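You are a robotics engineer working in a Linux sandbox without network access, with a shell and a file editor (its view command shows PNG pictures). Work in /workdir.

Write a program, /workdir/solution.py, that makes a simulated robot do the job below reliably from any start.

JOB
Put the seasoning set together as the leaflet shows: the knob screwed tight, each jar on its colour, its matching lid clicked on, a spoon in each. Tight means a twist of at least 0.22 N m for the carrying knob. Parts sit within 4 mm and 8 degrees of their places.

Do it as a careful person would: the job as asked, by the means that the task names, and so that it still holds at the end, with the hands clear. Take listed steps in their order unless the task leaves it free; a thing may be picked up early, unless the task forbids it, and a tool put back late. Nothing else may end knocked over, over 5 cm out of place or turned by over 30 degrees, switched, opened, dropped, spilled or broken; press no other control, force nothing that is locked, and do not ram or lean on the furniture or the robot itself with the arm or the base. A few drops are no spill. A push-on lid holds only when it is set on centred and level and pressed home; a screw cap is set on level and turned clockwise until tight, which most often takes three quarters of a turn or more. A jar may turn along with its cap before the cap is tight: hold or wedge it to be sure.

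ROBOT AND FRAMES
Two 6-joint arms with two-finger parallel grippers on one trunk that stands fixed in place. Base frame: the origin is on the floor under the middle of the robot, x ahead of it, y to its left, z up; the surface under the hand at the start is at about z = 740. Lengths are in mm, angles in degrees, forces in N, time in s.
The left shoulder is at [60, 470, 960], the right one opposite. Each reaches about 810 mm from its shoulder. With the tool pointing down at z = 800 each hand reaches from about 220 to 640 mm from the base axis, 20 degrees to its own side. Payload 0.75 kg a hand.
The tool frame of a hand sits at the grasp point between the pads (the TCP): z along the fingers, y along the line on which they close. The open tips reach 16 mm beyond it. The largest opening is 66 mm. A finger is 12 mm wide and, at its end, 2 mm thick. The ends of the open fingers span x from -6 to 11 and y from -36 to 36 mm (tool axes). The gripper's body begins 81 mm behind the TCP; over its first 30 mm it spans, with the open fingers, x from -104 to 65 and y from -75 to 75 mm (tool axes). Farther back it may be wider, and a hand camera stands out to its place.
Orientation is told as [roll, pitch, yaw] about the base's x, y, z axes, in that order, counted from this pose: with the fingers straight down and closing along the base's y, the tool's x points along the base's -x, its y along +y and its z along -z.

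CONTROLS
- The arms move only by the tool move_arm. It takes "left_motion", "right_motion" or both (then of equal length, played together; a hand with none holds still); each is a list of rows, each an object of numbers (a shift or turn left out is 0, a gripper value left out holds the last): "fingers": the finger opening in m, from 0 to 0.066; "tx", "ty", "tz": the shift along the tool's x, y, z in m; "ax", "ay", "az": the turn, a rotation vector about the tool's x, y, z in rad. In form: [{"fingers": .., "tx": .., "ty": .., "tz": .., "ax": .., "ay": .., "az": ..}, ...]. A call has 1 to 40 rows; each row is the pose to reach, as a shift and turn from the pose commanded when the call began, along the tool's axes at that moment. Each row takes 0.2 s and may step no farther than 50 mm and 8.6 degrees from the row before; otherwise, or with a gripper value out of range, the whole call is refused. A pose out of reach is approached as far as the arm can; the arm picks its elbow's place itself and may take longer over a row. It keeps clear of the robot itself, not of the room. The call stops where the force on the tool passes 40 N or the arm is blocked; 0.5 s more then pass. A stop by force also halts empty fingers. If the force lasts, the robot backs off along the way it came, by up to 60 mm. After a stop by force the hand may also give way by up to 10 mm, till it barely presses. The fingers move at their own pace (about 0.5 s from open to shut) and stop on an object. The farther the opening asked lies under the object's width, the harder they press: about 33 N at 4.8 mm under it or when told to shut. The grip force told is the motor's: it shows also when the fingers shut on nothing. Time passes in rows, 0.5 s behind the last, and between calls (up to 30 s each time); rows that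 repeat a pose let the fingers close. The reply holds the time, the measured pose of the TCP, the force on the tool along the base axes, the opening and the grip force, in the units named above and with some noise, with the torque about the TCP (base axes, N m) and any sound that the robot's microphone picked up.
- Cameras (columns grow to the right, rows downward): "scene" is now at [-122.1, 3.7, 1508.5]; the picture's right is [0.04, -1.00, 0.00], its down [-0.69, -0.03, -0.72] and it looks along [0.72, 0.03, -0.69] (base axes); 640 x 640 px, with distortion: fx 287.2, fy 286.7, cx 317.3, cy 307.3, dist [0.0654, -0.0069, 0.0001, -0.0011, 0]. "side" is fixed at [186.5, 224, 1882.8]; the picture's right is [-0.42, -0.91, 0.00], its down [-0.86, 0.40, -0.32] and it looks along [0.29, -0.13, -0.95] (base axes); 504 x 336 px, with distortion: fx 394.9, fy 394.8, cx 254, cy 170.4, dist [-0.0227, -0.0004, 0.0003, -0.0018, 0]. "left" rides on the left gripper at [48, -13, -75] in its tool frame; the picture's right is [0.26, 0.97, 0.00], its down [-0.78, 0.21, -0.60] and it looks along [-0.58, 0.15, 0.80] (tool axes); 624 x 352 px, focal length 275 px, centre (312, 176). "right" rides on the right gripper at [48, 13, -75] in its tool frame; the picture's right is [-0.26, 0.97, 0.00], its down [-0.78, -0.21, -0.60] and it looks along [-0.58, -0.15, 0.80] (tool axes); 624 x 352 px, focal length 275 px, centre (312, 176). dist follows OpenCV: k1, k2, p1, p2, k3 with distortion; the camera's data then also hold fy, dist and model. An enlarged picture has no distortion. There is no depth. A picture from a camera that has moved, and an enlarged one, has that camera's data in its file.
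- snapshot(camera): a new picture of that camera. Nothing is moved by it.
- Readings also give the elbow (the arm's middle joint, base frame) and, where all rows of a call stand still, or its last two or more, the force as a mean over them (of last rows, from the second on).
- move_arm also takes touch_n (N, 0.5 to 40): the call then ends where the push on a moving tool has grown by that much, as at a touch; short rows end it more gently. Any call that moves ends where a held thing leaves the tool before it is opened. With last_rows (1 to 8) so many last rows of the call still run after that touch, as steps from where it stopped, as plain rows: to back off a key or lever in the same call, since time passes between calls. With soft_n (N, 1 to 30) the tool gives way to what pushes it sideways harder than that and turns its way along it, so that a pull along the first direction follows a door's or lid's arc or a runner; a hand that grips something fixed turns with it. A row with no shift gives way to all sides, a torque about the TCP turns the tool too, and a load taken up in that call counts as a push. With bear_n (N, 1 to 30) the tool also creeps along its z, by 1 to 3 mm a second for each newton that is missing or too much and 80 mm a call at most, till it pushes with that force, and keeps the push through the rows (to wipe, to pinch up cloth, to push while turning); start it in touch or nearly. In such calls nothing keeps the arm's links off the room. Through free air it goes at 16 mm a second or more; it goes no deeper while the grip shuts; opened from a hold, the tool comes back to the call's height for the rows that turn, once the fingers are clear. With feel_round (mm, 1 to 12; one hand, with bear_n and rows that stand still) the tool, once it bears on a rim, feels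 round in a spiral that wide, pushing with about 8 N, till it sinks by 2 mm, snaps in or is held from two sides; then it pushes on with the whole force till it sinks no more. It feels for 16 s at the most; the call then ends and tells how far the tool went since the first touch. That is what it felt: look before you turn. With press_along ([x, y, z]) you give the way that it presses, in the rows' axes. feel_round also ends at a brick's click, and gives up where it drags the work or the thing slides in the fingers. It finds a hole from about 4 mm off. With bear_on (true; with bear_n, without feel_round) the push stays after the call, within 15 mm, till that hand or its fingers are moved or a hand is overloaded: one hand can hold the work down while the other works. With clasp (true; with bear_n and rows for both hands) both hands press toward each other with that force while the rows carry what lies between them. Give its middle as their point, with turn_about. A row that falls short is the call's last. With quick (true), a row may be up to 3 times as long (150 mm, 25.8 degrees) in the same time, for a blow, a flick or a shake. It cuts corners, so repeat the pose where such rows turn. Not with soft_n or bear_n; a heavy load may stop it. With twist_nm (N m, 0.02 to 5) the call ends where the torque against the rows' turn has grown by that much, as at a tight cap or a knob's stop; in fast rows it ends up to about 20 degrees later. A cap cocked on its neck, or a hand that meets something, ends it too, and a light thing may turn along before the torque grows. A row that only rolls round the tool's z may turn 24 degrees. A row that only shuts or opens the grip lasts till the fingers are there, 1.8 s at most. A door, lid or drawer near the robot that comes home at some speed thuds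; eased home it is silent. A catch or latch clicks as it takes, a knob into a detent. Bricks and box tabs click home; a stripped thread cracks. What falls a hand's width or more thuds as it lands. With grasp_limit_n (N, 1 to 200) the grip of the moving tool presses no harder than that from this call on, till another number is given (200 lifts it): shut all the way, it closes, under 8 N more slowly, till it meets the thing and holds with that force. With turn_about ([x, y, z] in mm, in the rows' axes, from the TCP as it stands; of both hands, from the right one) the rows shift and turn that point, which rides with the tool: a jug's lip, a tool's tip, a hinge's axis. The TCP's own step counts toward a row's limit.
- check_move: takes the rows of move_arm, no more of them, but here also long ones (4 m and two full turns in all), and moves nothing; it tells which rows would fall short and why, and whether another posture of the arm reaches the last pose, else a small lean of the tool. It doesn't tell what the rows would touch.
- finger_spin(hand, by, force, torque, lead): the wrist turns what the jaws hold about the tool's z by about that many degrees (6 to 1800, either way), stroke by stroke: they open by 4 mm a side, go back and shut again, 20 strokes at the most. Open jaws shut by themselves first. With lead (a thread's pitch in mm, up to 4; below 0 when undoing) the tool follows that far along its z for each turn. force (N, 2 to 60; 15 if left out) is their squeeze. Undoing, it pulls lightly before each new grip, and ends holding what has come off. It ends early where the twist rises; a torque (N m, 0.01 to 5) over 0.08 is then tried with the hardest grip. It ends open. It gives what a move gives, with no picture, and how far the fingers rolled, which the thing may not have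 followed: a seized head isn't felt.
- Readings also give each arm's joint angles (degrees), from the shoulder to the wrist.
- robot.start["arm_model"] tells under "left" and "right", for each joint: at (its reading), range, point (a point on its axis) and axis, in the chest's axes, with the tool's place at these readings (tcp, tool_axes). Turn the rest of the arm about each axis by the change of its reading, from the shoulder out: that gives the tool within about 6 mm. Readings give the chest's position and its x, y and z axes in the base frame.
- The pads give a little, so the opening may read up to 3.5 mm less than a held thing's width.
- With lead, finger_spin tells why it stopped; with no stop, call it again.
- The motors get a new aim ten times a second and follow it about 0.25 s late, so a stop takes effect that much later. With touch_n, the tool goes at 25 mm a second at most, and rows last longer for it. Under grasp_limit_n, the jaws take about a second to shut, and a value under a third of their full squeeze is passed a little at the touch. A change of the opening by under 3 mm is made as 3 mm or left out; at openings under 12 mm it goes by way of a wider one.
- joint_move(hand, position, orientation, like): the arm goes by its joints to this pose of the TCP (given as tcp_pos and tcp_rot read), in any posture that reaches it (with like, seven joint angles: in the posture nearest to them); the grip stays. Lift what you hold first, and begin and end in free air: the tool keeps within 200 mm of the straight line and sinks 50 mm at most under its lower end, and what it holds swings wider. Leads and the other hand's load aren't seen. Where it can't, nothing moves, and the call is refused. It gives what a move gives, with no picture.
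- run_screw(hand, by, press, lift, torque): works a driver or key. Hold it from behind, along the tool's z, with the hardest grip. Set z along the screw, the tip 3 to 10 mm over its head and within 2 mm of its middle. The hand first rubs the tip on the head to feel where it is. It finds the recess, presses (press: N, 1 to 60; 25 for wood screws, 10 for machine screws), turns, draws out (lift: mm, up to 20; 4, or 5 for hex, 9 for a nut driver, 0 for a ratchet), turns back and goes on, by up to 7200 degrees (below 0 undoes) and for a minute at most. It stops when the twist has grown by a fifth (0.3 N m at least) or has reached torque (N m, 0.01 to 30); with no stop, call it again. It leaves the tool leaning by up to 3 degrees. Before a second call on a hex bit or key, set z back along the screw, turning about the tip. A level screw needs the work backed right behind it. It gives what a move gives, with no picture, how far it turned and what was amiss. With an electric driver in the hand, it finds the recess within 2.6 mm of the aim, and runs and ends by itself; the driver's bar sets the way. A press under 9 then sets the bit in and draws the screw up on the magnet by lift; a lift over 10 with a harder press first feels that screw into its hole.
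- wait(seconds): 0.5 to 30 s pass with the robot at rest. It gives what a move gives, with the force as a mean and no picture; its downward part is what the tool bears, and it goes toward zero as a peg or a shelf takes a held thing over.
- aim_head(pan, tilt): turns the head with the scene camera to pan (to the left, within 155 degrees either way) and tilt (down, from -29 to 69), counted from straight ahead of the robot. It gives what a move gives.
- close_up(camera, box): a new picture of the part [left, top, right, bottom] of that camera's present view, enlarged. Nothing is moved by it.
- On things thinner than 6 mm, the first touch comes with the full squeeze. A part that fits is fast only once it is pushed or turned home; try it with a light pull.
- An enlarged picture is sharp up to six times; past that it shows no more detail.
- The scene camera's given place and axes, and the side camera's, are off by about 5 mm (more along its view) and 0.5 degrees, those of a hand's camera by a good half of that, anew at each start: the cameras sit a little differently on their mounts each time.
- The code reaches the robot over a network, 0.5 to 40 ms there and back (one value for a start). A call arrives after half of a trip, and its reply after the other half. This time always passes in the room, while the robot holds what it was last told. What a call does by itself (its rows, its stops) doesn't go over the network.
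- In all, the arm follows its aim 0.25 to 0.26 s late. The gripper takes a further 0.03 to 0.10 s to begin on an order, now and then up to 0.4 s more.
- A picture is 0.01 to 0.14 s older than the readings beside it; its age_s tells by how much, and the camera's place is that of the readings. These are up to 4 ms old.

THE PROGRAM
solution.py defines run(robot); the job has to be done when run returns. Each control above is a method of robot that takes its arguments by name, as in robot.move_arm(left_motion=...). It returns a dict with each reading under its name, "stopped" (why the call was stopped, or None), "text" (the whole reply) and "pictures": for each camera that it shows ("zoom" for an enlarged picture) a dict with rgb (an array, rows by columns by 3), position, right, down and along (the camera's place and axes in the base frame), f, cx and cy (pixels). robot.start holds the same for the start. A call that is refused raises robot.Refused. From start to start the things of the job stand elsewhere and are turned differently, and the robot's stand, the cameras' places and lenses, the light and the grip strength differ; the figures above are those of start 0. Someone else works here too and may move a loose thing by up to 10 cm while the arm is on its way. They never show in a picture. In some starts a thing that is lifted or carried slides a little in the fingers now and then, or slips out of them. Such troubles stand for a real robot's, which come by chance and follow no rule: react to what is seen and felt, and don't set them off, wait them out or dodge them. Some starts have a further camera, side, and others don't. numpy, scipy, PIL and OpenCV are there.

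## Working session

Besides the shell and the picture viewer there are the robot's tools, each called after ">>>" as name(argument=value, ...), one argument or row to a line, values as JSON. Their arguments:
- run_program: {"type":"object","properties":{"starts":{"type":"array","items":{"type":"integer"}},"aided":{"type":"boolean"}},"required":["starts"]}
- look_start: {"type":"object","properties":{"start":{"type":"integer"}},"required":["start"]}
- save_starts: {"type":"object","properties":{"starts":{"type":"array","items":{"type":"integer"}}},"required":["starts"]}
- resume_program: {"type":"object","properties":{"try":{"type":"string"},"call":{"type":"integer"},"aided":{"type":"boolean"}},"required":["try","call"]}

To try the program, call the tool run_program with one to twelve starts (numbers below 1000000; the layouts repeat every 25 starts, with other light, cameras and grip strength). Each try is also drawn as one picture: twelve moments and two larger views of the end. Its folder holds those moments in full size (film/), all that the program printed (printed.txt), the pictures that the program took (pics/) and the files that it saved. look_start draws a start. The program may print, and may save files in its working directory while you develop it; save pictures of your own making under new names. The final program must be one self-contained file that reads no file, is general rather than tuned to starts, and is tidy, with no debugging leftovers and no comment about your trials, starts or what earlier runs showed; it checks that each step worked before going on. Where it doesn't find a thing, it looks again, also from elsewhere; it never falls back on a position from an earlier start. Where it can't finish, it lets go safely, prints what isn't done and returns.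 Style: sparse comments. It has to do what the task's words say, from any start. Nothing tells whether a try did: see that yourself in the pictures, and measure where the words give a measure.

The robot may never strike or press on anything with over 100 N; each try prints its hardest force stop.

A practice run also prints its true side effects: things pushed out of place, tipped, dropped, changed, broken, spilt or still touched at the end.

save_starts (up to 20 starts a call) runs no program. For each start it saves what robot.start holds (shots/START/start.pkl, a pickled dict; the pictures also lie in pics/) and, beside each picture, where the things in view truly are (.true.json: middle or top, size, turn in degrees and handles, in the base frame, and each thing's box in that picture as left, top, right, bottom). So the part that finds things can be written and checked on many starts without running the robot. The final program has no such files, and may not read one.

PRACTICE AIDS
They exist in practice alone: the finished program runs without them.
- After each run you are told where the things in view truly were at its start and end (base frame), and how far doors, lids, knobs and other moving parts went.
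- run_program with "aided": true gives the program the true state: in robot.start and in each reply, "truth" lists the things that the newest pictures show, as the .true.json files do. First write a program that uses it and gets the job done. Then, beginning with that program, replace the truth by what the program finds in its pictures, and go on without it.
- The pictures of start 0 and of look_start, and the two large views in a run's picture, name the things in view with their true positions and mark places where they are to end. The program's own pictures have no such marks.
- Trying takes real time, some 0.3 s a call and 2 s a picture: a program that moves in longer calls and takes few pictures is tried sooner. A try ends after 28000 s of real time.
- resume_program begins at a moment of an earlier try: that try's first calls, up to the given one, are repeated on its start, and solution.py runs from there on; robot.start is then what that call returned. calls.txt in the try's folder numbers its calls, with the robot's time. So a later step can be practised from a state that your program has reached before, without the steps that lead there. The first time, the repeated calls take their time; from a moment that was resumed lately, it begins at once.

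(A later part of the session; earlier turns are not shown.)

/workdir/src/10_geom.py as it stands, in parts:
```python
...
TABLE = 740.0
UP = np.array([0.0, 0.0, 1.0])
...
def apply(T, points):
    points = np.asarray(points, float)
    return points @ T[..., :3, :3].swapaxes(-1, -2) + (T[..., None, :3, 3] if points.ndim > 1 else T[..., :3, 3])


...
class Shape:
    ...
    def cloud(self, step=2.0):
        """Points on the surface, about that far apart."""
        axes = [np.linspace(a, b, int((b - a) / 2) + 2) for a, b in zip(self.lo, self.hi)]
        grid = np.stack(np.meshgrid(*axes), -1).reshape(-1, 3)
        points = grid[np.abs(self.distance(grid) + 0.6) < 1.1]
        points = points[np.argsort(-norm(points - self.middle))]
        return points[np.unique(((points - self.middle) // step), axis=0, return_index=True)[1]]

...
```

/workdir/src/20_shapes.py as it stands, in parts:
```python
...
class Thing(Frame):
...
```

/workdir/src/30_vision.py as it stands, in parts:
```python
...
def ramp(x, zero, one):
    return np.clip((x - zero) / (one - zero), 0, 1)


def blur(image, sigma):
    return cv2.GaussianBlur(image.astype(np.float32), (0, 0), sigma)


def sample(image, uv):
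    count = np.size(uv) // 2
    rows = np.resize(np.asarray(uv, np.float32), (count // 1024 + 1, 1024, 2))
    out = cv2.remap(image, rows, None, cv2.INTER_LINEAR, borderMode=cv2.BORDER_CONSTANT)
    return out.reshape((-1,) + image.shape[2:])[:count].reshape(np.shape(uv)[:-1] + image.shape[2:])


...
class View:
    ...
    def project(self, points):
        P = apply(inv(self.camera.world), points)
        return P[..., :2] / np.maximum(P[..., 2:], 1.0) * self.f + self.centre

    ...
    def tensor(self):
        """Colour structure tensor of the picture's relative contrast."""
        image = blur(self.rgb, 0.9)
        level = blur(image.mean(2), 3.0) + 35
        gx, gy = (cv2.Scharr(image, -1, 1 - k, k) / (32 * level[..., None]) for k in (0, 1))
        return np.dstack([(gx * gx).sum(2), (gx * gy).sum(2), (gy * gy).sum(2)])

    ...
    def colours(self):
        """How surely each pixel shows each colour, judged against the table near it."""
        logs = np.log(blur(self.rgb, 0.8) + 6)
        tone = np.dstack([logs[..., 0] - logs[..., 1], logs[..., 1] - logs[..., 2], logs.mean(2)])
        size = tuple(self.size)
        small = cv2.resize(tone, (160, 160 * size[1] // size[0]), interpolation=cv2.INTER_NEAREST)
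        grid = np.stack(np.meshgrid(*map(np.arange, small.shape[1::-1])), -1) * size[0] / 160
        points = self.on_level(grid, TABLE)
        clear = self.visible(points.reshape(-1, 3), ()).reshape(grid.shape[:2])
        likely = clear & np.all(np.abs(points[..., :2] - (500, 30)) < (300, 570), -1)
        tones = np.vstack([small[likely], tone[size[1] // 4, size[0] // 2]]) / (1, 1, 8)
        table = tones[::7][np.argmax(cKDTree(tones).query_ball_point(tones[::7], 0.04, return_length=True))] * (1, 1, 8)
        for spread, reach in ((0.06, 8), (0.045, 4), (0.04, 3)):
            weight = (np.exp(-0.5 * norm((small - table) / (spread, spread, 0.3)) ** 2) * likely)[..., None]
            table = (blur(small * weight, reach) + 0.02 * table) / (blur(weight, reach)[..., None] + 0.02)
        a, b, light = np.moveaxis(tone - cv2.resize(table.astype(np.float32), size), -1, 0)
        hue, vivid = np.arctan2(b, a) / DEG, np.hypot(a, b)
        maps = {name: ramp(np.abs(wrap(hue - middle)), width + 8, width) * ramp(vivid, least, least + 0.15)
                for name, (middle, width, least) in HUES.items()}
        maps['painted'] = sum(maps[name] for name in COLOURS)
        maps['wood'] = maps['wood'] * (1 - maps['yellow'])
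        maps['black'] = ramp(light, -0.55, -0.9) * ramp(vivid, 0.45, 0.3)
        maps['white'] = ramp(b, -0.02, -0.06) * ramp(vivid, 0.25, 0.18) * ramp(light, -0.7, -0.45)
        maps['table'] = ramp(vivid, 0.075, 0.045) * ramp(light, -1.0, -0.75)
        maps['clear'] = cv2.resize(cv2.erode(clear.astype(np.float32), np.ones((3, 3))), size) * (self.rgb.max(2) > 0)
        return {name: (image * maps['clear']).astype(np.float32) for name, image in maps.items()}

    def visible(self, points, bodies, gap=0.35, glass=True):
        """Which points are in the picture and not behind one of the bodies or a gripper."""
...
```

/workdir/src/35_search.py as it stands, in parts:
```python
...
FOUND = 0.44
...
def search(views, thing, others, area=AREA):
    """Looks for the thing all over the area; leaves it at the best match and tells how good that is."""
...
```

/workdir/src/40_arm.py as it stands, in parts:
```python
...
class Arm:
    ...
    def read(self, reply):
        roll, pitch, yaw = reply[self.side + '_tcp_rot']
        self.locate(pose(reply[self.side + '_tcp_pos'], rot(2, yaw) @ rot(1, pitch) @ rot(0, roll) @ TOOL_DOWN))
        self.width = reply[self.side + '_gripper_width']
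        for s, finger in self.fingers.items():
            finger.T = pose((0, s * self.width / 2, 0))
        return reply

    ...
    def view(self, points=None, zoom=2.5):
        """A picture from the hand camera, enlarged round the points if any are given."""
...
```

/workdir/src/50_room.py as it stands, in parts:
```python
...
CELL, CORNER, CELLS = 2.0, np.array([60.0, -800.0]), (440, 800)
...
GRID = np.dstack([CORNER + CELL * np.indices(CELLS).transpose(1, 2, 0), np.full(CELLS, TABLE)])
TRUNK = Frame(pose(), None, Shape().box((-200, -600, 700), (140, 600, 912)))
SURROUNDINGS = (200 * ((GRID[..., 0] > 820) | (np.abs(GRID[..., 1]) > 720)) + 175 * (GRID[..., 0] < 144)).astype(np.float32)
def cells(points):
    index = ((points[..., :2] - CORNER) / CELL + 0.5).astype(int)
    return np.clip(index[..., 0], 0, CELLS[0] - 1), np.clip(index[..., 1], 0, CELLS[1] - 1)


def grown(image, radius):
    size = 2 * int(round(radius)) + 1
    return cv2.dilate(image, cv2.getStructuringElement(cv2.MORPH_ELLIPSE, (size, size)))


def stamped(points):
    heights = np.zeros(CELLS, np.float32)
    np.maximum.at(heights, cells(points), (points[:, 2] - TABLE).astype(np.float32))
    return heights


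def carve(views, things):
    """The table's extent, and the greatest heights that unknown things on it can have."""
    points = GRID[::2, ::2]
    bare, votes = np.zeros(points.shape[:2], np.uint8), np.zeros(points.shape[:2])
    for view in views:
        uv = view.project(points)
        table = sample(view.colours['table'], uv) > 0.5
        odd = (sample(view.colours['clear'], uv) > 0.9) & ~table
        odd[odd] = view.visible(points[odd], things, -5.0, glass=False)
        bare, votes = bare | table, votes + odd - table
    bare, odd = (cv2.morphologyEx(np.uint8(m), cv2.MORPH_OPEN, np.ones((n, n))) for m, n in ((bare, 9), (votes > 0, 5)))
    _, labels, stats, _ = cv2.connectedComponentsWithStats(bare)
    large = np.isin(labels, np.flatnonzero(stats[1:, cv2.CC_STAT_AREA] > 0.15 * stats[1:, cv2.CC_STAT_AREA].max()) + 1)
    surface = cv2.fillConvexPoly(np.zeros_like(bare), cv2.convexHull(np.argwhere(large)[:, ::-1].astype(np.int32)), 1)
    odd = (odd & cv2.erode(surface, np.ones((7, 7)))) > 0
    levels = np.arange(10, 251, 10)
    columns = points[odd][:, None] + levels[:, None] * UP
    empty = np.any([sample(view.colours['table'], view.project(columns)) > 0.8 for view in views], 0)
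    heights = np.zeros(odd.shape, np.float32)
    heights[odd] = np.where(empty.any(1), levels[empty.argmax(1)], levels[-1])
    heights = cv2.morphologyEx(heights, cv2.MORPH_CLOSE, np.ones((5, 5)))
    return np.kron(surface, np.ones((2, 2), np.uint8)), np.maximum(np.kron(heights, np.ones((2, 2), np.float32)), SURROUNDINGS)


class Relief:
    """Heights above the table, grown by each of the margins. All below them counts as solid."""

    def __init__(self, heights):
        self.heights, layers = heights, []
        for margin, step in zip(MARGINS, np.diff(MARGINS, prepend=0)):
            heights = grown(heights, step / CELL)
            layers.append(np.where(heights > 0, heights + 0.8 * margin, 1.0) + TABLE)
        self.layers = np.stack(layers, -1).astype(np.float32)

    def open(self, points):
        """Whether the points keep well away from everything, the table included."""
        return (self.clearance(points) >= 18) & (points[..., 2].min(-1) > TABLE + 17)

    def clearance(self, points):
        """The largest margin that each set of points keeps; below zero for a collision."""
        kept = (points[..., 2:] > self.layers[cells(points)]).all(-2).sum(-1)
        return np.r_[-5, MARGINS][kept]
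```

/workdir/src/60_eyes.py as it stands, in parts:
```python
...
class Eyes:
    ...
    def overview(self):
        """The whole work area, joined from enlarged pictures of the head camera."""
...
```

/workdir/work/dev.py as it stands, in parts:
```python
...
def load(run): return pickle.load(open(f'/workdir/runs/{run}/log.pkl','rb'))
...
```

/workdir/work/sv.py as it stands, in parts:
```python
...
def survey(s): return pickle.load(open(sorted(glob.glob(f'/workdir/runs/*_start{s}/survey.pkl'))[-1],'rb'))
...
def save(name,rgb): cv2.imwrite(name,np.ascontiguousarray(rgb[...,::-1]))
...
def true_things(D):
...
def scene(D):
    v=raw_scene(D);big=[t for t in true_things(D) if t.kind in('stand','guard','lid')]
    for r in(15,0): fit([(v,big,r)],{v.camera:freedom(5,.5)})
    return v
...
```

```bash
cd /workdir && cat src/80_job.py work/harness.py work/e7.py work/build.py work/sv.py; ls work runs
```

```text
# ---------------------------------------------------------------- the job

LEVELS = {'short spacer': PLATE_TOP, 'guard': PLATE_TOP + 22, 'long spacer': PLATE_TOP + 50, 'knob': PLATE_TOP + 120,
          'jar': SEAT_FLOOR, 'lid': SEAT_FLOOR + 60, 'spoon': SEAT_FLOOR + 19}


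class Job(Hands):
    def __init__(self, robot):
        super().__init__(robot)
        self.missing += [Thing(kind) for kind in ('stand', 'rack', 'guard', 'peg board')]
        self.missing += [Thing(kind, None, colour) for kind in ('lid', 'jar') for colour in COLOURS]
        self.missing += [Thing(kind) for kind in ('knob', 'long spacer') + ('spoon',) * 4 + ('short spacer',)]
        self.parts = {thing.name: thing for thing in self.missing}
        self.spoons = [thing for thing in self.missing if thing.kind == 'spoon']
        self.stand, self.seats = self.parts['stand'], {}

    def look_round(self):
        """Finds the things, calibrates the arms on them and maps what else is in the way."""
        view = self.overview()
        self.take_stock(view)
        if self.stand not in self.things:
            self.head = None
            raise Mishap('the stand is nowhere to be seen')
        self.surface, self.clutter = carve([view], self.things)
        for arm in self.arms:
            self.calibrate_camera(arm)
        views = self.calibrate_arms(self.stand, view)
        for each in views:
            self.take_stock(each, FOUND + 0.08)
        self.missing = [t for t in self.missing if t.kind not in ('rack', 'peg board')]
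        self.surface, self.clutter = carve(views + [view], self.things)
        disc = Shape().turned([(17, SEAT_FLOOR - 1), (17, SEAT_FLOOR + 1)]).core_and_halo()[0]
        shares = {(colour, seat): shown(views + [view], colour, apply(self.stand.T, disc + (*seat, 0)))
                  for colour in COLOURS for seat in SEATS}
        order = max(itertools.permutations(SEATS), key=lambda seats: sum(map(shares.get, zip(COLOURS, seats))))
        self.seats = dict(zip(COLOURS, order))

    def in_the_way(self, station):
        loose = [t for t in self.things if t.kind not in PERIODS and t.parent is None]
        return [t for t in loose if np.abs(apply(inv(station) @ t.T, t.shape.cloud(7.0))[:, :2]).max(1).min()
                < (100 if t.kind in ('spoon', 'short spacer') else 115)]

    def choose_station(self):
        """A place for the stand where the right hand reaches it from straight above, and the left one at a slant."""
        self.reserved = np.zeros(CELLS, bool)
        room = self.room([t for t in self.things if t.kind not in PERIODS] + [self.stand])
        plate = self.stand.shape.cloud(10.0)

        def cost(T):
            reach = (max(self.right.radial(T[:3, 3]) - 495, 0) / 14) ** 2 + (max(self.left.radial(T[:3, 3]) - 660, 0) / 18) ** 2
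            spare = room[cells(apply(T, plate))].min()
            return reach + np.interp(spare, (0, 6, 15, 30), (100, 6, 1, 0)) + 0.7 * len(self.in_the_way(T))

        return min((flat(x, y, heading(np.array([x, y, 0]) - self.right.shoulder) + turn) for turn in (0, 22, 45, 67)
                    for x in range(320, 470, 10) for y in range(-200, -10, 10)), key=cost)

    def bring_stand(self):
        """Clears a place within good reach and moves the stand there."""
        if not self.holder(self.stand):
            self.station = self.choose_station()
        self.reserved = np.abs(apply(inv(self.station), GRID)[..., :2]).max(-1) < 112
        self.note('station', None, None, self.station[:2, 3], [t.name for t in self.in_the_way(self.station)])
        for thing in self.in_the_way(self.station):
            self.relocate(thing, self.left if thing.kind == 'spoon' else self.right)
        poses = self.station @ flat(0, 0, np.arange(0, 360, 90), 0)
        goal = Goal(poses, np.zeros(4), shifted(poses, 40 * UP))
        self.set_down(self.fetch(self.stand, goal, self.arms, {'stand': TILTS}, np.inf), goal)

    def place_of(self, thing, colour=None):
        return flat(*self.seats.get(colour or thing.colour, (0, 0)), 0, LEVELS[thing.kind])

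    def goal_on_stand(self, thing, place, entry, drops=(0,)):
        turns = np.arange(0, 360, 90) if thing.kind == 'guard' else TURNS
        turn, drop = np.array(list(itertools.product(turns, drops)), float).T
        poses = self.stand.world @ place @ flat(0, 0, turn, 0)
        return Goal(shifted(poses, np.outer(drop, UP)), drop / 12, shifted(poses, (entry + 25) * UP))

    def watch(self, arm, point):
        """Brings the idle arm's camera to look at a point from the side."""
        poses, cost = self.viewpoints(arm, point, 270, (35, 45, 55, 65))
        cameras = (poses @ arm.camera.T)[:, :3, 3]
        cost += 2 * np.abs(unit((point - cameras)[:, :2]) @ unit((point - arm.other.camera.pos)[:2])) - 3 * poses[:, 2, 2]
        if len(poses):
            self.travel(arm, poses[np.argmin(cost)], WIDE)
        return len(poses) > 0

    def built(self):
        return [t for t in self.things if self.stand in t.chain()]

    def measure(self, arm, watched):
        """Measures the held thing and the stand together, by one camera or both."""
        thing, other, stand = arm.held, arm.other, self.stand
        stand.T = flat(*stand.pos[:2], heading(stand.T[:3, 0]))
        views = [arm.view()]
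        free = {stand: freedom((4, 4, 1.5), (0.25, 0.25, 1.5)), thing: self.play(arm, 1.0)}
        if watched:
            views.append(other.view(np.vstack([corners(stand), corners(thing)])))
            free[other.tool] = freedom(3, 0.5)
        before = inv(stand.world) @ thing.world
        outlines, _ = fit([(v, bodies, 8) for v in views for bodies in (self.built(), [thing])], free, self.things)
        for v in views:
            self.note('measure ' + thing.name, v, outlines, to_twist(inv(before) @ inv(stand.world) @ thing.world))

    def enter(self, arm, place, entry, depth=9):
        """Lowers the held thing into the opening of its place on the stand; tries again where it catches."""
        thing = arm.held

        def tool(height):
            return shifted(self.stand.world @ place, height * UP) @ inv(thing.T)

        self.travel(arm, tool(entry + 24))
        self.check_hold(arm)
        watched = self.watch(arm.other, apply(self.stand.world @ place, (entry - 20) * UP))
        point = thing.T[:3, 3]
        for aside in ((0, 0), (0, 0), (1, 0), (-1, 0), (0, 1), (0, -1)):
            aside = rot(2, arm.q[0]) @ (*aside, 0)
            self.measure(arm, watched)
            for height in (15, 9, 4.5):
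                arm.move(shifted(tool(entry + height), aside), 4)
                self.note('stage', None, None, height, arm.miss(point).round(1))
                arm.trim(point, 0.8 if height > 10 else 0.6)
                if height == 9:
                    self.measure(arm, watched)
            arm.move(shifted(tool(entry - depth), aside), 3)
            self.note('in', None, None, arm.miss(point).round(1))
            if arm.miss(point)[2] < 0.55 * depth:
                return tool
            arm.move(tool(entry + 24), 12)
        raise Mishap(f'the {thing.name} does not go in')

    def let_go(self, arm, place):
        thing = arm.held
        self.release(arm, self.stand)
        thing.T = place
        arm.move(shifted(arm.fk(arm.goal), 30 * UP), 15)

    def thread(self, thing):
        """Slides a spacer or the guard down the post."""
        place = self.place_of(thing)
        entry = POST_TOP - place[2, 3]
        goal = self.goal_on_stand(thing, place, entry, (0, 12, 24, 36, 48))
        arm = self.fetch(thing, goal, self.arms, {thing.kind: TILTS})
        chosen = inv(self.stand.world) @ goal.poses[self.choose(arm, goal)]
        drop, place = chosen[2, 3] - place[2, 3], pose(place[:3, 3], chosen[:3, :3])
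        tool = self.enter(arm, place, entry)
        arm.move(tool(drop - 2), 20)
        self.note('down', None, None, drop, arm.miss(thing.T[:3, 3]).round(1))
        self.let_go(arm, place)

    def recover(self):
        """Frees the hands after a mishap and looks at how things stand."""
        for arm in self.arms:
            if arm.held and not self.holds(arm):
                self.lose(arm.held)
                arm.held, arm.load = None, 0
            if not arm.parked:
                arm.move(shifted(arm.fk(arm.goal), 30 * UP), 15)
        if self.seats:
            self.survey()

    def attempt(self, step, *things):
        """Does a step, trying again after mishaps."""
        for tries in itertools.count(1):
            try:
                if tries > 1:
                    self.recover()
                return step(*things)
            except Mishap as mishap:
                print(f'Trouble: {mishap}.')
                if tries == 6:
                    raise


# ---- development harness
import os, pickle, time, traceback, json
np.set_printoptions(precision=2, suppress=True, linewidth=200)
class Counted:
    def __init__(s, robot, n=0): s._r=robot; s.n=n; s.last=robot.start; s.truth=robot.start.get('truth'); s.secs=0
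    def __getattr__(s, k):
        v=getattr(s._r,k)
        if k in('start','Refused') or not callable(v): return v
        def f(**a):
            s.n+=1; t=time.time()
            try: r=v(**a)
            finally: s.secs+=time.time()-t
            if 'left_tcp_pos' in r: s.last=r
            if r.get('truth') is not None: s.truth=r['truth']
            if r.get('stopped'): print(f'[{s.n}] STOP',r['stopped'][:110])
            for line in r.get('text','').split('\n'):
                if any(w in line.lower() for w in('sound','click','thud','crack','heard')): print(f'[{s.n}] SOUND',line)
            return r
        return f
MOVES=[]
_send=Arm.send
def send_(self,aims,width=None,**o):
    r=_send(self,aims,width,**o)
    if norm(self.tool.T[:3,3]-aims[-1][:3,3])>35 and not r['stopped']: print('FAR',self.robot.n,r['text'][-300:])
    MOVES.append(dict(n=self.robot.n,side=self.side,goal=self.goal.copy(),q=self.q.copy(),way=self.way.copy(),bias=self.bias.copy(),rows=len(aims),F=r[self.side+'_ft_force'],M=r[self.side+'_ft_torque'],w=self.width,held=self.held and self.held.kind,t=r['t'],miss=self.tool.T[:3,3]-self.fk(self.goal)[:3,3]))
    return r
Arm.send=send_
QUIET=set()
def note_(self,tag,view,outlines,*extra):
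    n=self.robot.n;sup=[]
    if view is not None:
        im=np.ascontiguousarray(view.rgb[...,::-1])
        for o in outlines:
            if o.view is not view: continue
            o.place(); sup.append(round(o.support(),2))
            for p in o.uv[::2]:
                q=p*16
                if np.abs(q).max()<1e6: cv2.circle(im,(int(q[0]),int(q[1])),12,(0,255,0),-1,cv2.LINE_AA,4)
        cv2.putText(im,f'{n} {tag}',(5,im.shape[0]-8),0,.7,(0,0,255),2)
        note_.k=getattr(note_,'k',0)+1
        if im.shape[1]<1000: cv2.imwrite(f'n{n:04d}_{note_.k%10}.jpg',im)
    log(f'[{n}]',tag,*sup,*[np.round(e/[1,1,1,DEG,DEG,DEG],1) if isinstance(e,np.ndarray) and e.shape==(6,) else e for e in extra])
def log(*a):
    with open('log.txt','a') as f: print(*a,file=f)
Eyes.note=note_
def _named():
    d={('g',k):v for k,v in globals().items() if isinstance(v,(type,Shape)) or k=='TRUNK'}
    d.update({('s',k):v for k,v in SHAPES.items()});d.update({('f',k):v for k,v in FINGERS.items()});return d
def checkpoint(job,tag):
    ids={id(v):k for k,v in _named().items()};ids[id(job.robot)]=('r',0)
    class P(pickle.Pickler):
        def persistent_id(s,o): return ids.get(id(o))
    with open(f'cp_{tag}.pkl','wb') as f: P(f).dump((job.robot.n,job))
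    print(f'== {tag} call {job.robot.n} t={job.robot.last["t"]} real={time.time()-T0:.0f} incalls={job.robot.secs:.0f}');log('==',tag)
def restore(robot,path):
    r=Counted(robot);names=_named();names[('r',0)]=r
    class U(pickle.Unpickler):
        def persistent_load(s,k): return names[tuple(k)]
    r.n,job=U(open(path,'rb')).load()
    for t in job.spoons+list(job.parts.values()): t.looks=Thing(t.kind,None,t.colour).looks
    for a in job.arms: a.read(robot.start)
    return job
T0=time.time()
def run(robot):
    try: experiment(robot)
    except Exception: print(traceback.format_exc()[-900:])
    finally: pickle.dump(MOVES,open('moves.pkl','wb'))
def experiment(robot):
    job=Job(Counted(robot))
    job.attempt(job.look_round);x,m=job.misfit;print('offsets',x.round(1),np.sqrt((m[15:].reshape(-1,6)**2).mean(1)).round(1),'missing',[t.name for t in job.missing])
    checkpoint(job,'look')
    job.attempt(job.bring_stand);checkpoint(job,'stand')
    for k in('short spacer','guard','long spacer'):
        job.attempt(job.thread,job.parts[k]);checkpoint(job,k.split()[0])
import sys,glob
s=''.join(open(f).read() for f in sorted(glob.glob('/workdir/src/*.py')))
if len(sys.argv)>1: s+='\n'+open('/workdir/work/harness.py').read()+'\n'+open(sys.argv[1]).read()
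open('/workdir/solution.py','w').write(s.rstrip()+'\n');compile(s,'solution.py','exec')
import glob,pickle,sys,time
exec(''.join(open(f).read() for f in sorted(glob.glob('/workdir/src/*.py'))))
np.set_printoptions(precision=2, suppress=True, linewidth=200)
def survey(s): return pickle.load(open(sorted(glob.glob(f'/workdir/runs/*_start{s}/survey.pkl'))[-1],'rb'))
def hand_view(h):
    tool=Frame(h['tool']);cam=Frame(h['mount'],tool)
    fingers=[Frame(pose((0,s*h['w']/2,0)),tool,FINGERS[s]) for s in FINGERS]
    return View(dict(rgb=h['rgb'],f=h['f'],cx=h['centre'][0]+.5,cy=h['centre'][1]+.5),cam,fingers)
def save(name,rgb): cv2.imwrite(name,np.ascontiguousarray(rgb[...,::-1]))
def raw_scene(D): return View(mosaic(D['tiles']),Frame(camera_pose(D['tiles'][0])))
NAMES={'seasoning stand base':'stand','short spacer':'short spacer','jar guard':'guard','long spacer':'long spacer','carrying knob':'knob'}
def true_things(D):
    out=[];seen=set()
    for t in D['truth']+D['truth2']:
        n=t['name'];c=np.array(t['centre']);key=(n,tuple(c))
        if key in seen: continue
        seen.add(key)
        kind=NAMES.get(n) or ('spoon' if n=='stopper spoon' else n.split()[-1]);col=n.split()[0] if kind in('jar','lid') else None
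        R=rot(2,t['yaw'])@rot(0,t.get('tilt',0))
        h={'stand':150,'guard':28}.get(kind,t['size'][2])
        out.append(Thing(kind,pose(c-R[:,2]*h/2,R),col))
    return out
def scene(D):
    v=raw_scene(D);big=[t for t in true_things(D) if t.kind in('stand','guard','lid')]
    for r in(15,0): fit([(v,big,r)],{v.camera:freedom(5,.5)})
    return v
def overlay(v,things,im=None,col=(0,255,0)):
    im=np.ascontiguousarray(v.rgb.copy()) if im is None else im
    for t in things:
        for p in Outline(v,t,things,3).uv:
            if np.abs(p).max()<1e4: cv2.circle(im,(int(p[0]*16),int(p[1]*16)),10,col,-1,cv2.LINE_AA,4)
    return im
runs:
002_start0
004_start0
005_start0
006_start0
007_start0
008_start0
008_start5
009_start0
010_start0
011_start0
012_start0
013_start0
014_start0
015_start0
016_start0
017_start0
018_start0
018_start1
018_start2
018_start3
018_start4
018_start5
019_start10
019_start11
019_start12
019_start13
019_start14
019_start6
019_start7
019_start8
019_start9
020_start6
021_start6

work:
arm_err.pkl
arm_err.py
build.py
c_guard.png
c_jar.png
c_knob.png
c_lid.png
c_long.png
c_short.png
c_stand.png
cal_finger.py
cal_obj.py
calib.py
det.py
det2.py
dev.py
e1.py
e2.py
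e3.py
e4.py
e5.py
e6.py
e7.py
harness.py
m0.png
m1.png
m2.png
mont.py
mount.pkl
mv.py
sv.py
t.png
t1.png
tile.py
x_lib.py
```

View /workdir/start0/pics/000_scene.png

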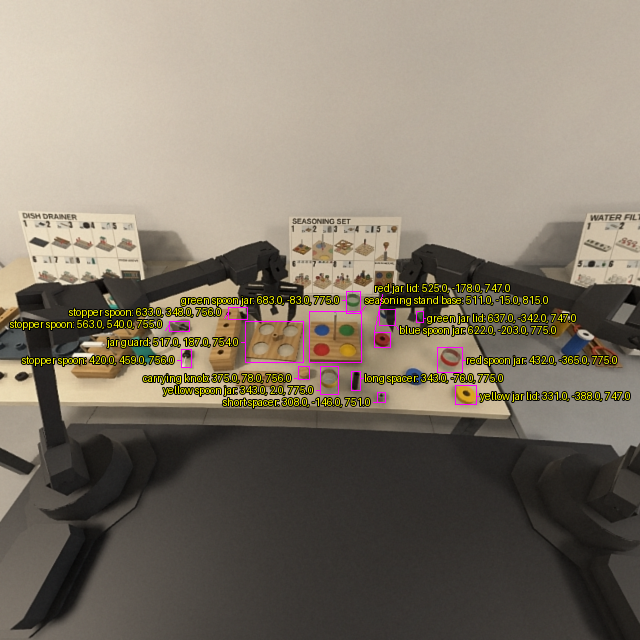

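```bash
cd /workdir && python3 - <<'E'
import re
s=open('src/50_room.py').read()
a=s.index('def stamped'); b=s.index('class Relief')
new='''def stamped(points):
    heights = np.zeros(CELLS, np.float32)
    np.maximum.at(heights, cells(points), (points[:, 2] - TABLE).astype(np.float32))
    return cv2.morphologyEx(heights, cv2.MORPH_CLOSE, np.ones((3, 3)))


def carve(view, things):
    """The table's extent, and the greatest heights that unknown things on it can have."""
    points = GRID[::2, ::2]
    table = cv2.morphologyEx(view.colours['table'], cv2.MORPH_OPEN, np.ones((13, 13)))
    uv = view.project(points)
    bare = sample(table, uv) > 0.5
    odd = (sample(view.colours['clear'], uv) > 0.9) & ~bare
    odd[odd] = view.visible(points[odd], things, -9.0, glass=False)
    bare, odd = (cv2.morphologyEx(np.uint8(m), cv2.MORPH_OPEN, np.ones((n, n))) for m, n in ((bare, 9), (odd, 7)))
    _, labels, stats, _ = cv2.connectedComponentsWithStats(bare)
    areas = stats[1:, cv2.CC_STAT_AREA]
    large = np.isin(labels, np.flatnonzero(areas > 0.15 * areas.max()) + 1)
    surface = cv2.fillConvexPoly(np.zeros_like(bare), cv2.convexHull(np.argwhere(large)[:, ::-1].astype(np.int32)), 1)
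    odd = (odd & cv2.erode(surface, np.ones((7, 7)))) > 0
    levels = np.arange(10, 251, 10)
    empty = sample(table, view.project(points[odd][:, None] + levels[:, None] * UP)) > 0.8
    heights = np.zeros(odd.shape, np.float32)
    heights[odd] = np.where(empty.any(1), levels[empty.argmax(1)], levels[-1])
    heights = cv2.morphologyEx(heights, cv2.MORPH_CLOSE, np.ones((5, 5)))
    return np.kron(surface, np.ones((2, 2), np.uint8)), np.maximum(np.kron(heights, np.ones((2, 2), np.float32)), SURROUNDINGS)


'''
open('src/50_room.py','w').write(s[:a]+new+s[b:])
s=open('src/80_job.py').read()
s=s.replace("carve([view], self.things)","carve(view, self.things)").replace("carve(views + [view], self.things)","carve(view, self.things)")
open('src/80_job.py','w').write(s)
E
cat > work/carve.py <<'E'
exec(open('/workdir/work/sv.py').read())
ims=[]
for s in map(int,sys.argv[1:]):
    f=f'/workdir/work/things_{s}.pkl'
    D=survey(s);v=scene(D);v.blockers=[TRUNK]
    import os
    if os.path.exists(f): L=pickle.load(open(f,'rb'));things=[Thing(k,T,c) for k,T,c in L]
    else:
        things=true_things(D)
        for k in('rack','peg board'):
            t=Thing(k)
            if search([v],t,things)>FOUND: things.append(t)
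        if not any(t.name=='blue lid' for t in things):
            t=Thing('lid',None,'blue')
            if search([v],t,things)>FOUND: things.append(t)
        pickle.dump([(t.kind,t.T,t.colour) for t in things],open(f,'wb'))
    surf,cl=carve(v,things)
    h=stamped(np.vstack([apply(t.world,t.shape.cloud()) for t in things]))
    top=sample(v.rgb,v.project(GRID))
    im=np.dstack([np.clip(cl*1.0+40*(cl>0),0,255),np.clip(h*1.4+60*(h>0),0,255),surf*120]).astype(np.uint8)
    ims.append(np.hstack([top[::-1,::-1],im[::-1,::-1]]))
save('/workdir/work/t.png',cv2.resize(np.vstack(ims),None,fx=.7,fy=.7,interpolation=cv2.INTER_AREA))
E
python3 work/carve.py 0 6 11 12
```

```text
(no output)
```

View /workdir/work/t.png

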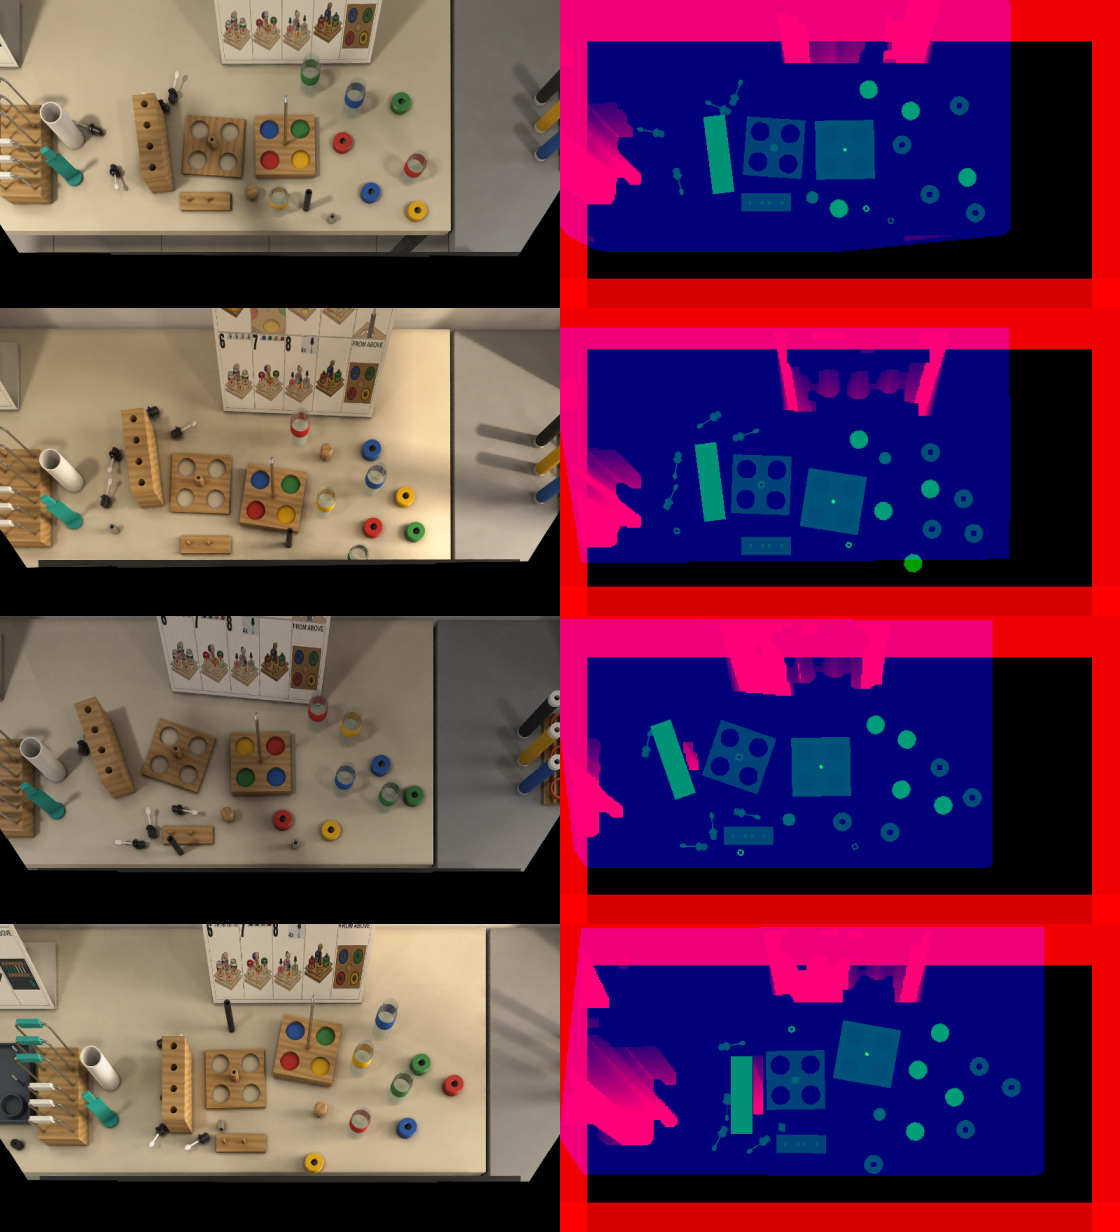

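```bash
cd /workdir && python3 - <<'E'
s=open('src/50_room.py').read()
a=s.index('def carve'); b=s.index('class Relief')
new='''def carve(view, things):
    """The table's extent, and the greatest heights that unknown things on it can have."""
    contrast = np.sqrt(blur(view.tensor[..., 0] + view.tensor[..., 2], 1.2))
    table = np.uint8((view.colours['table'] > 0.5) & (contrast < 0.012 + 1.5 * np.median(contrast)))
    _, labels, stats, _ = cv2.connectedComponentsWithStats(cv2.erode(table, np.ones((5, 5))))
    table = grown(np.float32(labels == np.argmax(stats[1:, cv2.CC_STAT_AREA]) + 1), 5)
    points = GRID[::2, ::2]
    uv = view.project(points)
    bare = sample(table, uv) > 0.5
    surface = cv2.fillConvexPoly(np.uint8(bare), cv2.convexHull(np.argwhere(bare)[:, ::-1].astype(np.int32)), 1)
    odd = (sample(view.colours['clear'], uv) > 0.9) & ~bare & (cv2.erode(surface, np.ones((5, 5))) > 0)
    odd[odd] = view.visible(points[odd], things, -9.0, glass=False)
    odd = cv2.morphologyEx(np.uint8(odd), cv2.MORPH_OPEN, np.ones((7, 7))) > 0
    levels = np.arange(10, 251, 10)
    empty = sample(table, view.project(points[odd][:, None] + levels[:, None] * UP)) > 0.8
    heights = np.zeros(odd.shape, np.float32)
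    heights[odd] = np.where(empty.any(1), levels[empty.argmax(1)], levels[-1])
    return np.kron(surface, np.ones((2, 2), np.uint8)), np.maximum(np.kron(heights, np.ones((2, 2), np.float32)), SURROUNDINGS)


'''
open('src/50_room.py','w').write(s[:a]+new+s[b:])
s=open('src/30_vision.py').read()
s=s.replace("maps['table'] = ramp(vivid, 0.075, 0.045) * ramp(light, -1.0, -0.75)","maps['table'] = ramp(vivid, 0.14, 0.1)")
open('src/30_vision.py','w').write(s)
s=open('work/carve.py').read()
s=s.replace("ims.append(np.hstack([top[::-1,::-1],im[::-1,::-1]]))","ims.append((0.6*top+0.5*im).clip(0,255).astype(np.uint8)[::-1,::-1])")
s=s.replace("np.vstack(ims),None,fx=.7,fy=.7","np.vstack([np.hstack((ims+[0*ims[0]]*3)[i:i+3]) for i in range(0,len(ims),3)]),None,fx=.55,fy=.55")
open('work/carve.py','w').write(s)
E
python3 work/carve.py 0 1 2 3 4 5 6 7 8 9 10 11 12 13 14
```

```text
(no output)
```

View /workdir/work/t.png

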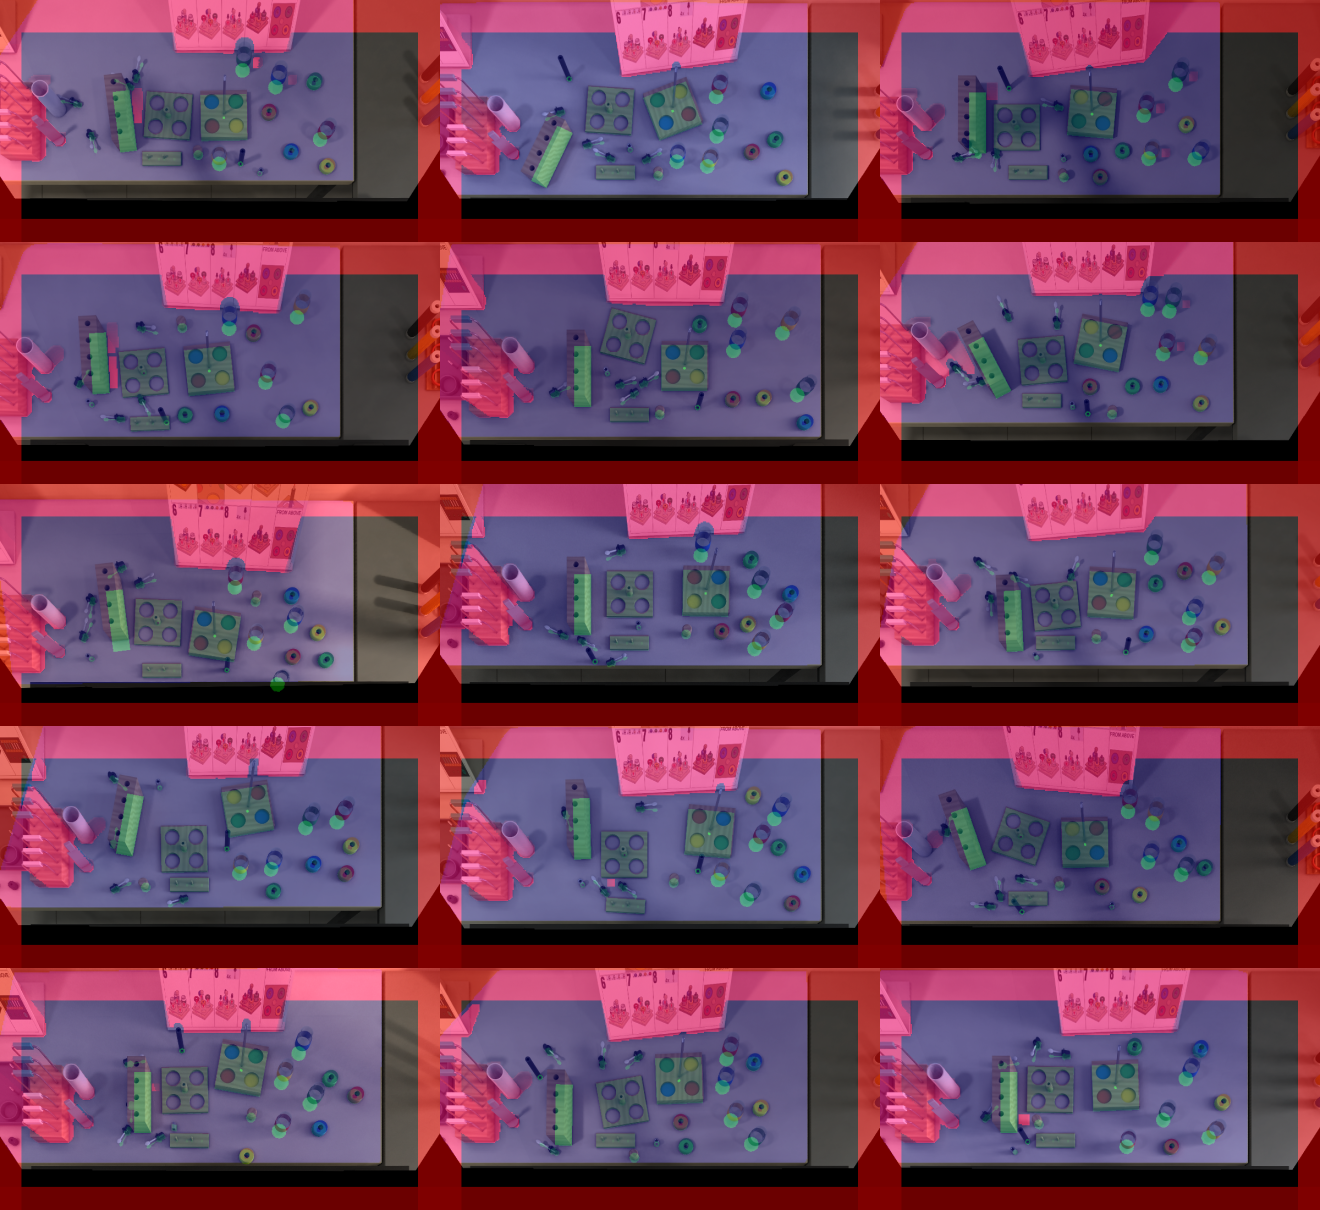

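```bash
cd /workdir && python3 - <<'E'
s=open('src/50_room.py').read()
a=s.index('def carve'); b=s.index('class Relief')
new='''def bare_table(view):
    """The largest table-coloured part of the picture that no sharp edge divides."""
    contrast = np.sqrt(blur(view.tensor[..., 0] + view.tensor[..., 2], 1.2))
    table = np.uint8((view.colours['table'] > 0.5) & (contrast < 0.012 + 1.5 * np.median(contrast)))
    _, labels, stats, _ = cv2.connectedComponentsWithStats(cv2.erode(table, np.ones((5, 5))))
    return grown(np.float32(labels == np.argmax(np.r_[0, stats[1:, cv2.CC_STAT_AREA]])), 5)


def carve(overview, views, things):
    """The table's extent, and the greatest heights that unknown things on it can have."""
    points, tables = GRID[::2, ::2], {view: bare_table(view) for view in [overview, *views]}

    def empty(points, views):
        return np.any([(sample(tables[v], v.project(points)) > 0.8) & ((points - v.camera.pos) @ v.camera.axis > 20)
                       for v in views], 0)

    bare = empty(points, [overview])
    surface = cv2.fillConvexPoly(np.uint8(bare), cv2.convexHull(np.argwhere(bare)[:, ::-1].astype(np.int32)), 1)
    odd = (sample(overview.colours['clear'], overview.project(points)) > 0.9) & (cv2.erode(surface, np.ones((5, 5))) > 0)
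    odd &= ~empty(points, tables)
    odd[odd] = overview.visible(points[odd], things, -9.0, glass=False)
    odd = cv2.morphologyEx(np.uint8(odd), cv2.MORPH_OPEN, np.ones((7, 7))) > 0
    levels = np.arange(10, 251, 10)
    above = empty(points[odd][:, None] + levels[:, None] * UP, tables)
    heights = np.zeros(odd.shape, np.float32)
    heights[odd] = np.where(above.any(1), levels[above.argmax(1)], levels[-1])
    return np.kron(surface, np.ones((2, 2), np.uint8)), np.maximum(np.kron(heights, np.ones((2, 2), np.float32)), SURROUNDINGS)


'''
open('src/50_room.py','w').write(s[:a]+new+s[b:])
s=open('src/80_job.py').read()
s=s.replace("carve(view, self.things)","carve(view, [], self.things)",1).replace("carve(view, self.things)","carve(view, views, self.things)")
open('src/80_job.py','w').write(s)
s=open('work/carve.py').read().replace("carve(v,things)","carve(v,[],things)");open('work/carve.py','w').write(s)
s=open('work/harness.py').read()
s=s.replace("def restore(","""def save_map(job,tag):
    h=job.heights();cl=job.clutter
    im=np.dstack([job.surface*110+60*job.reserved,np.clip((h-cl)*1.2+70*(h>cl),0,255),np.clip(cl*.8+50*(cl>0),0,255)]).astype(np.uint8)
    cv2.imwrite(f'map_{tag}.png',im[::-1,::-1])
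def restore(""").replace("    print(f'== {tag} call","    save_map(job,tag)\n    print(f'== {tag} call")
open('work/harness.py','w').write(s)
E
python3 work/carve.py 0 && python3 work/build.py work/e7.py
```

```text
(no output)
```

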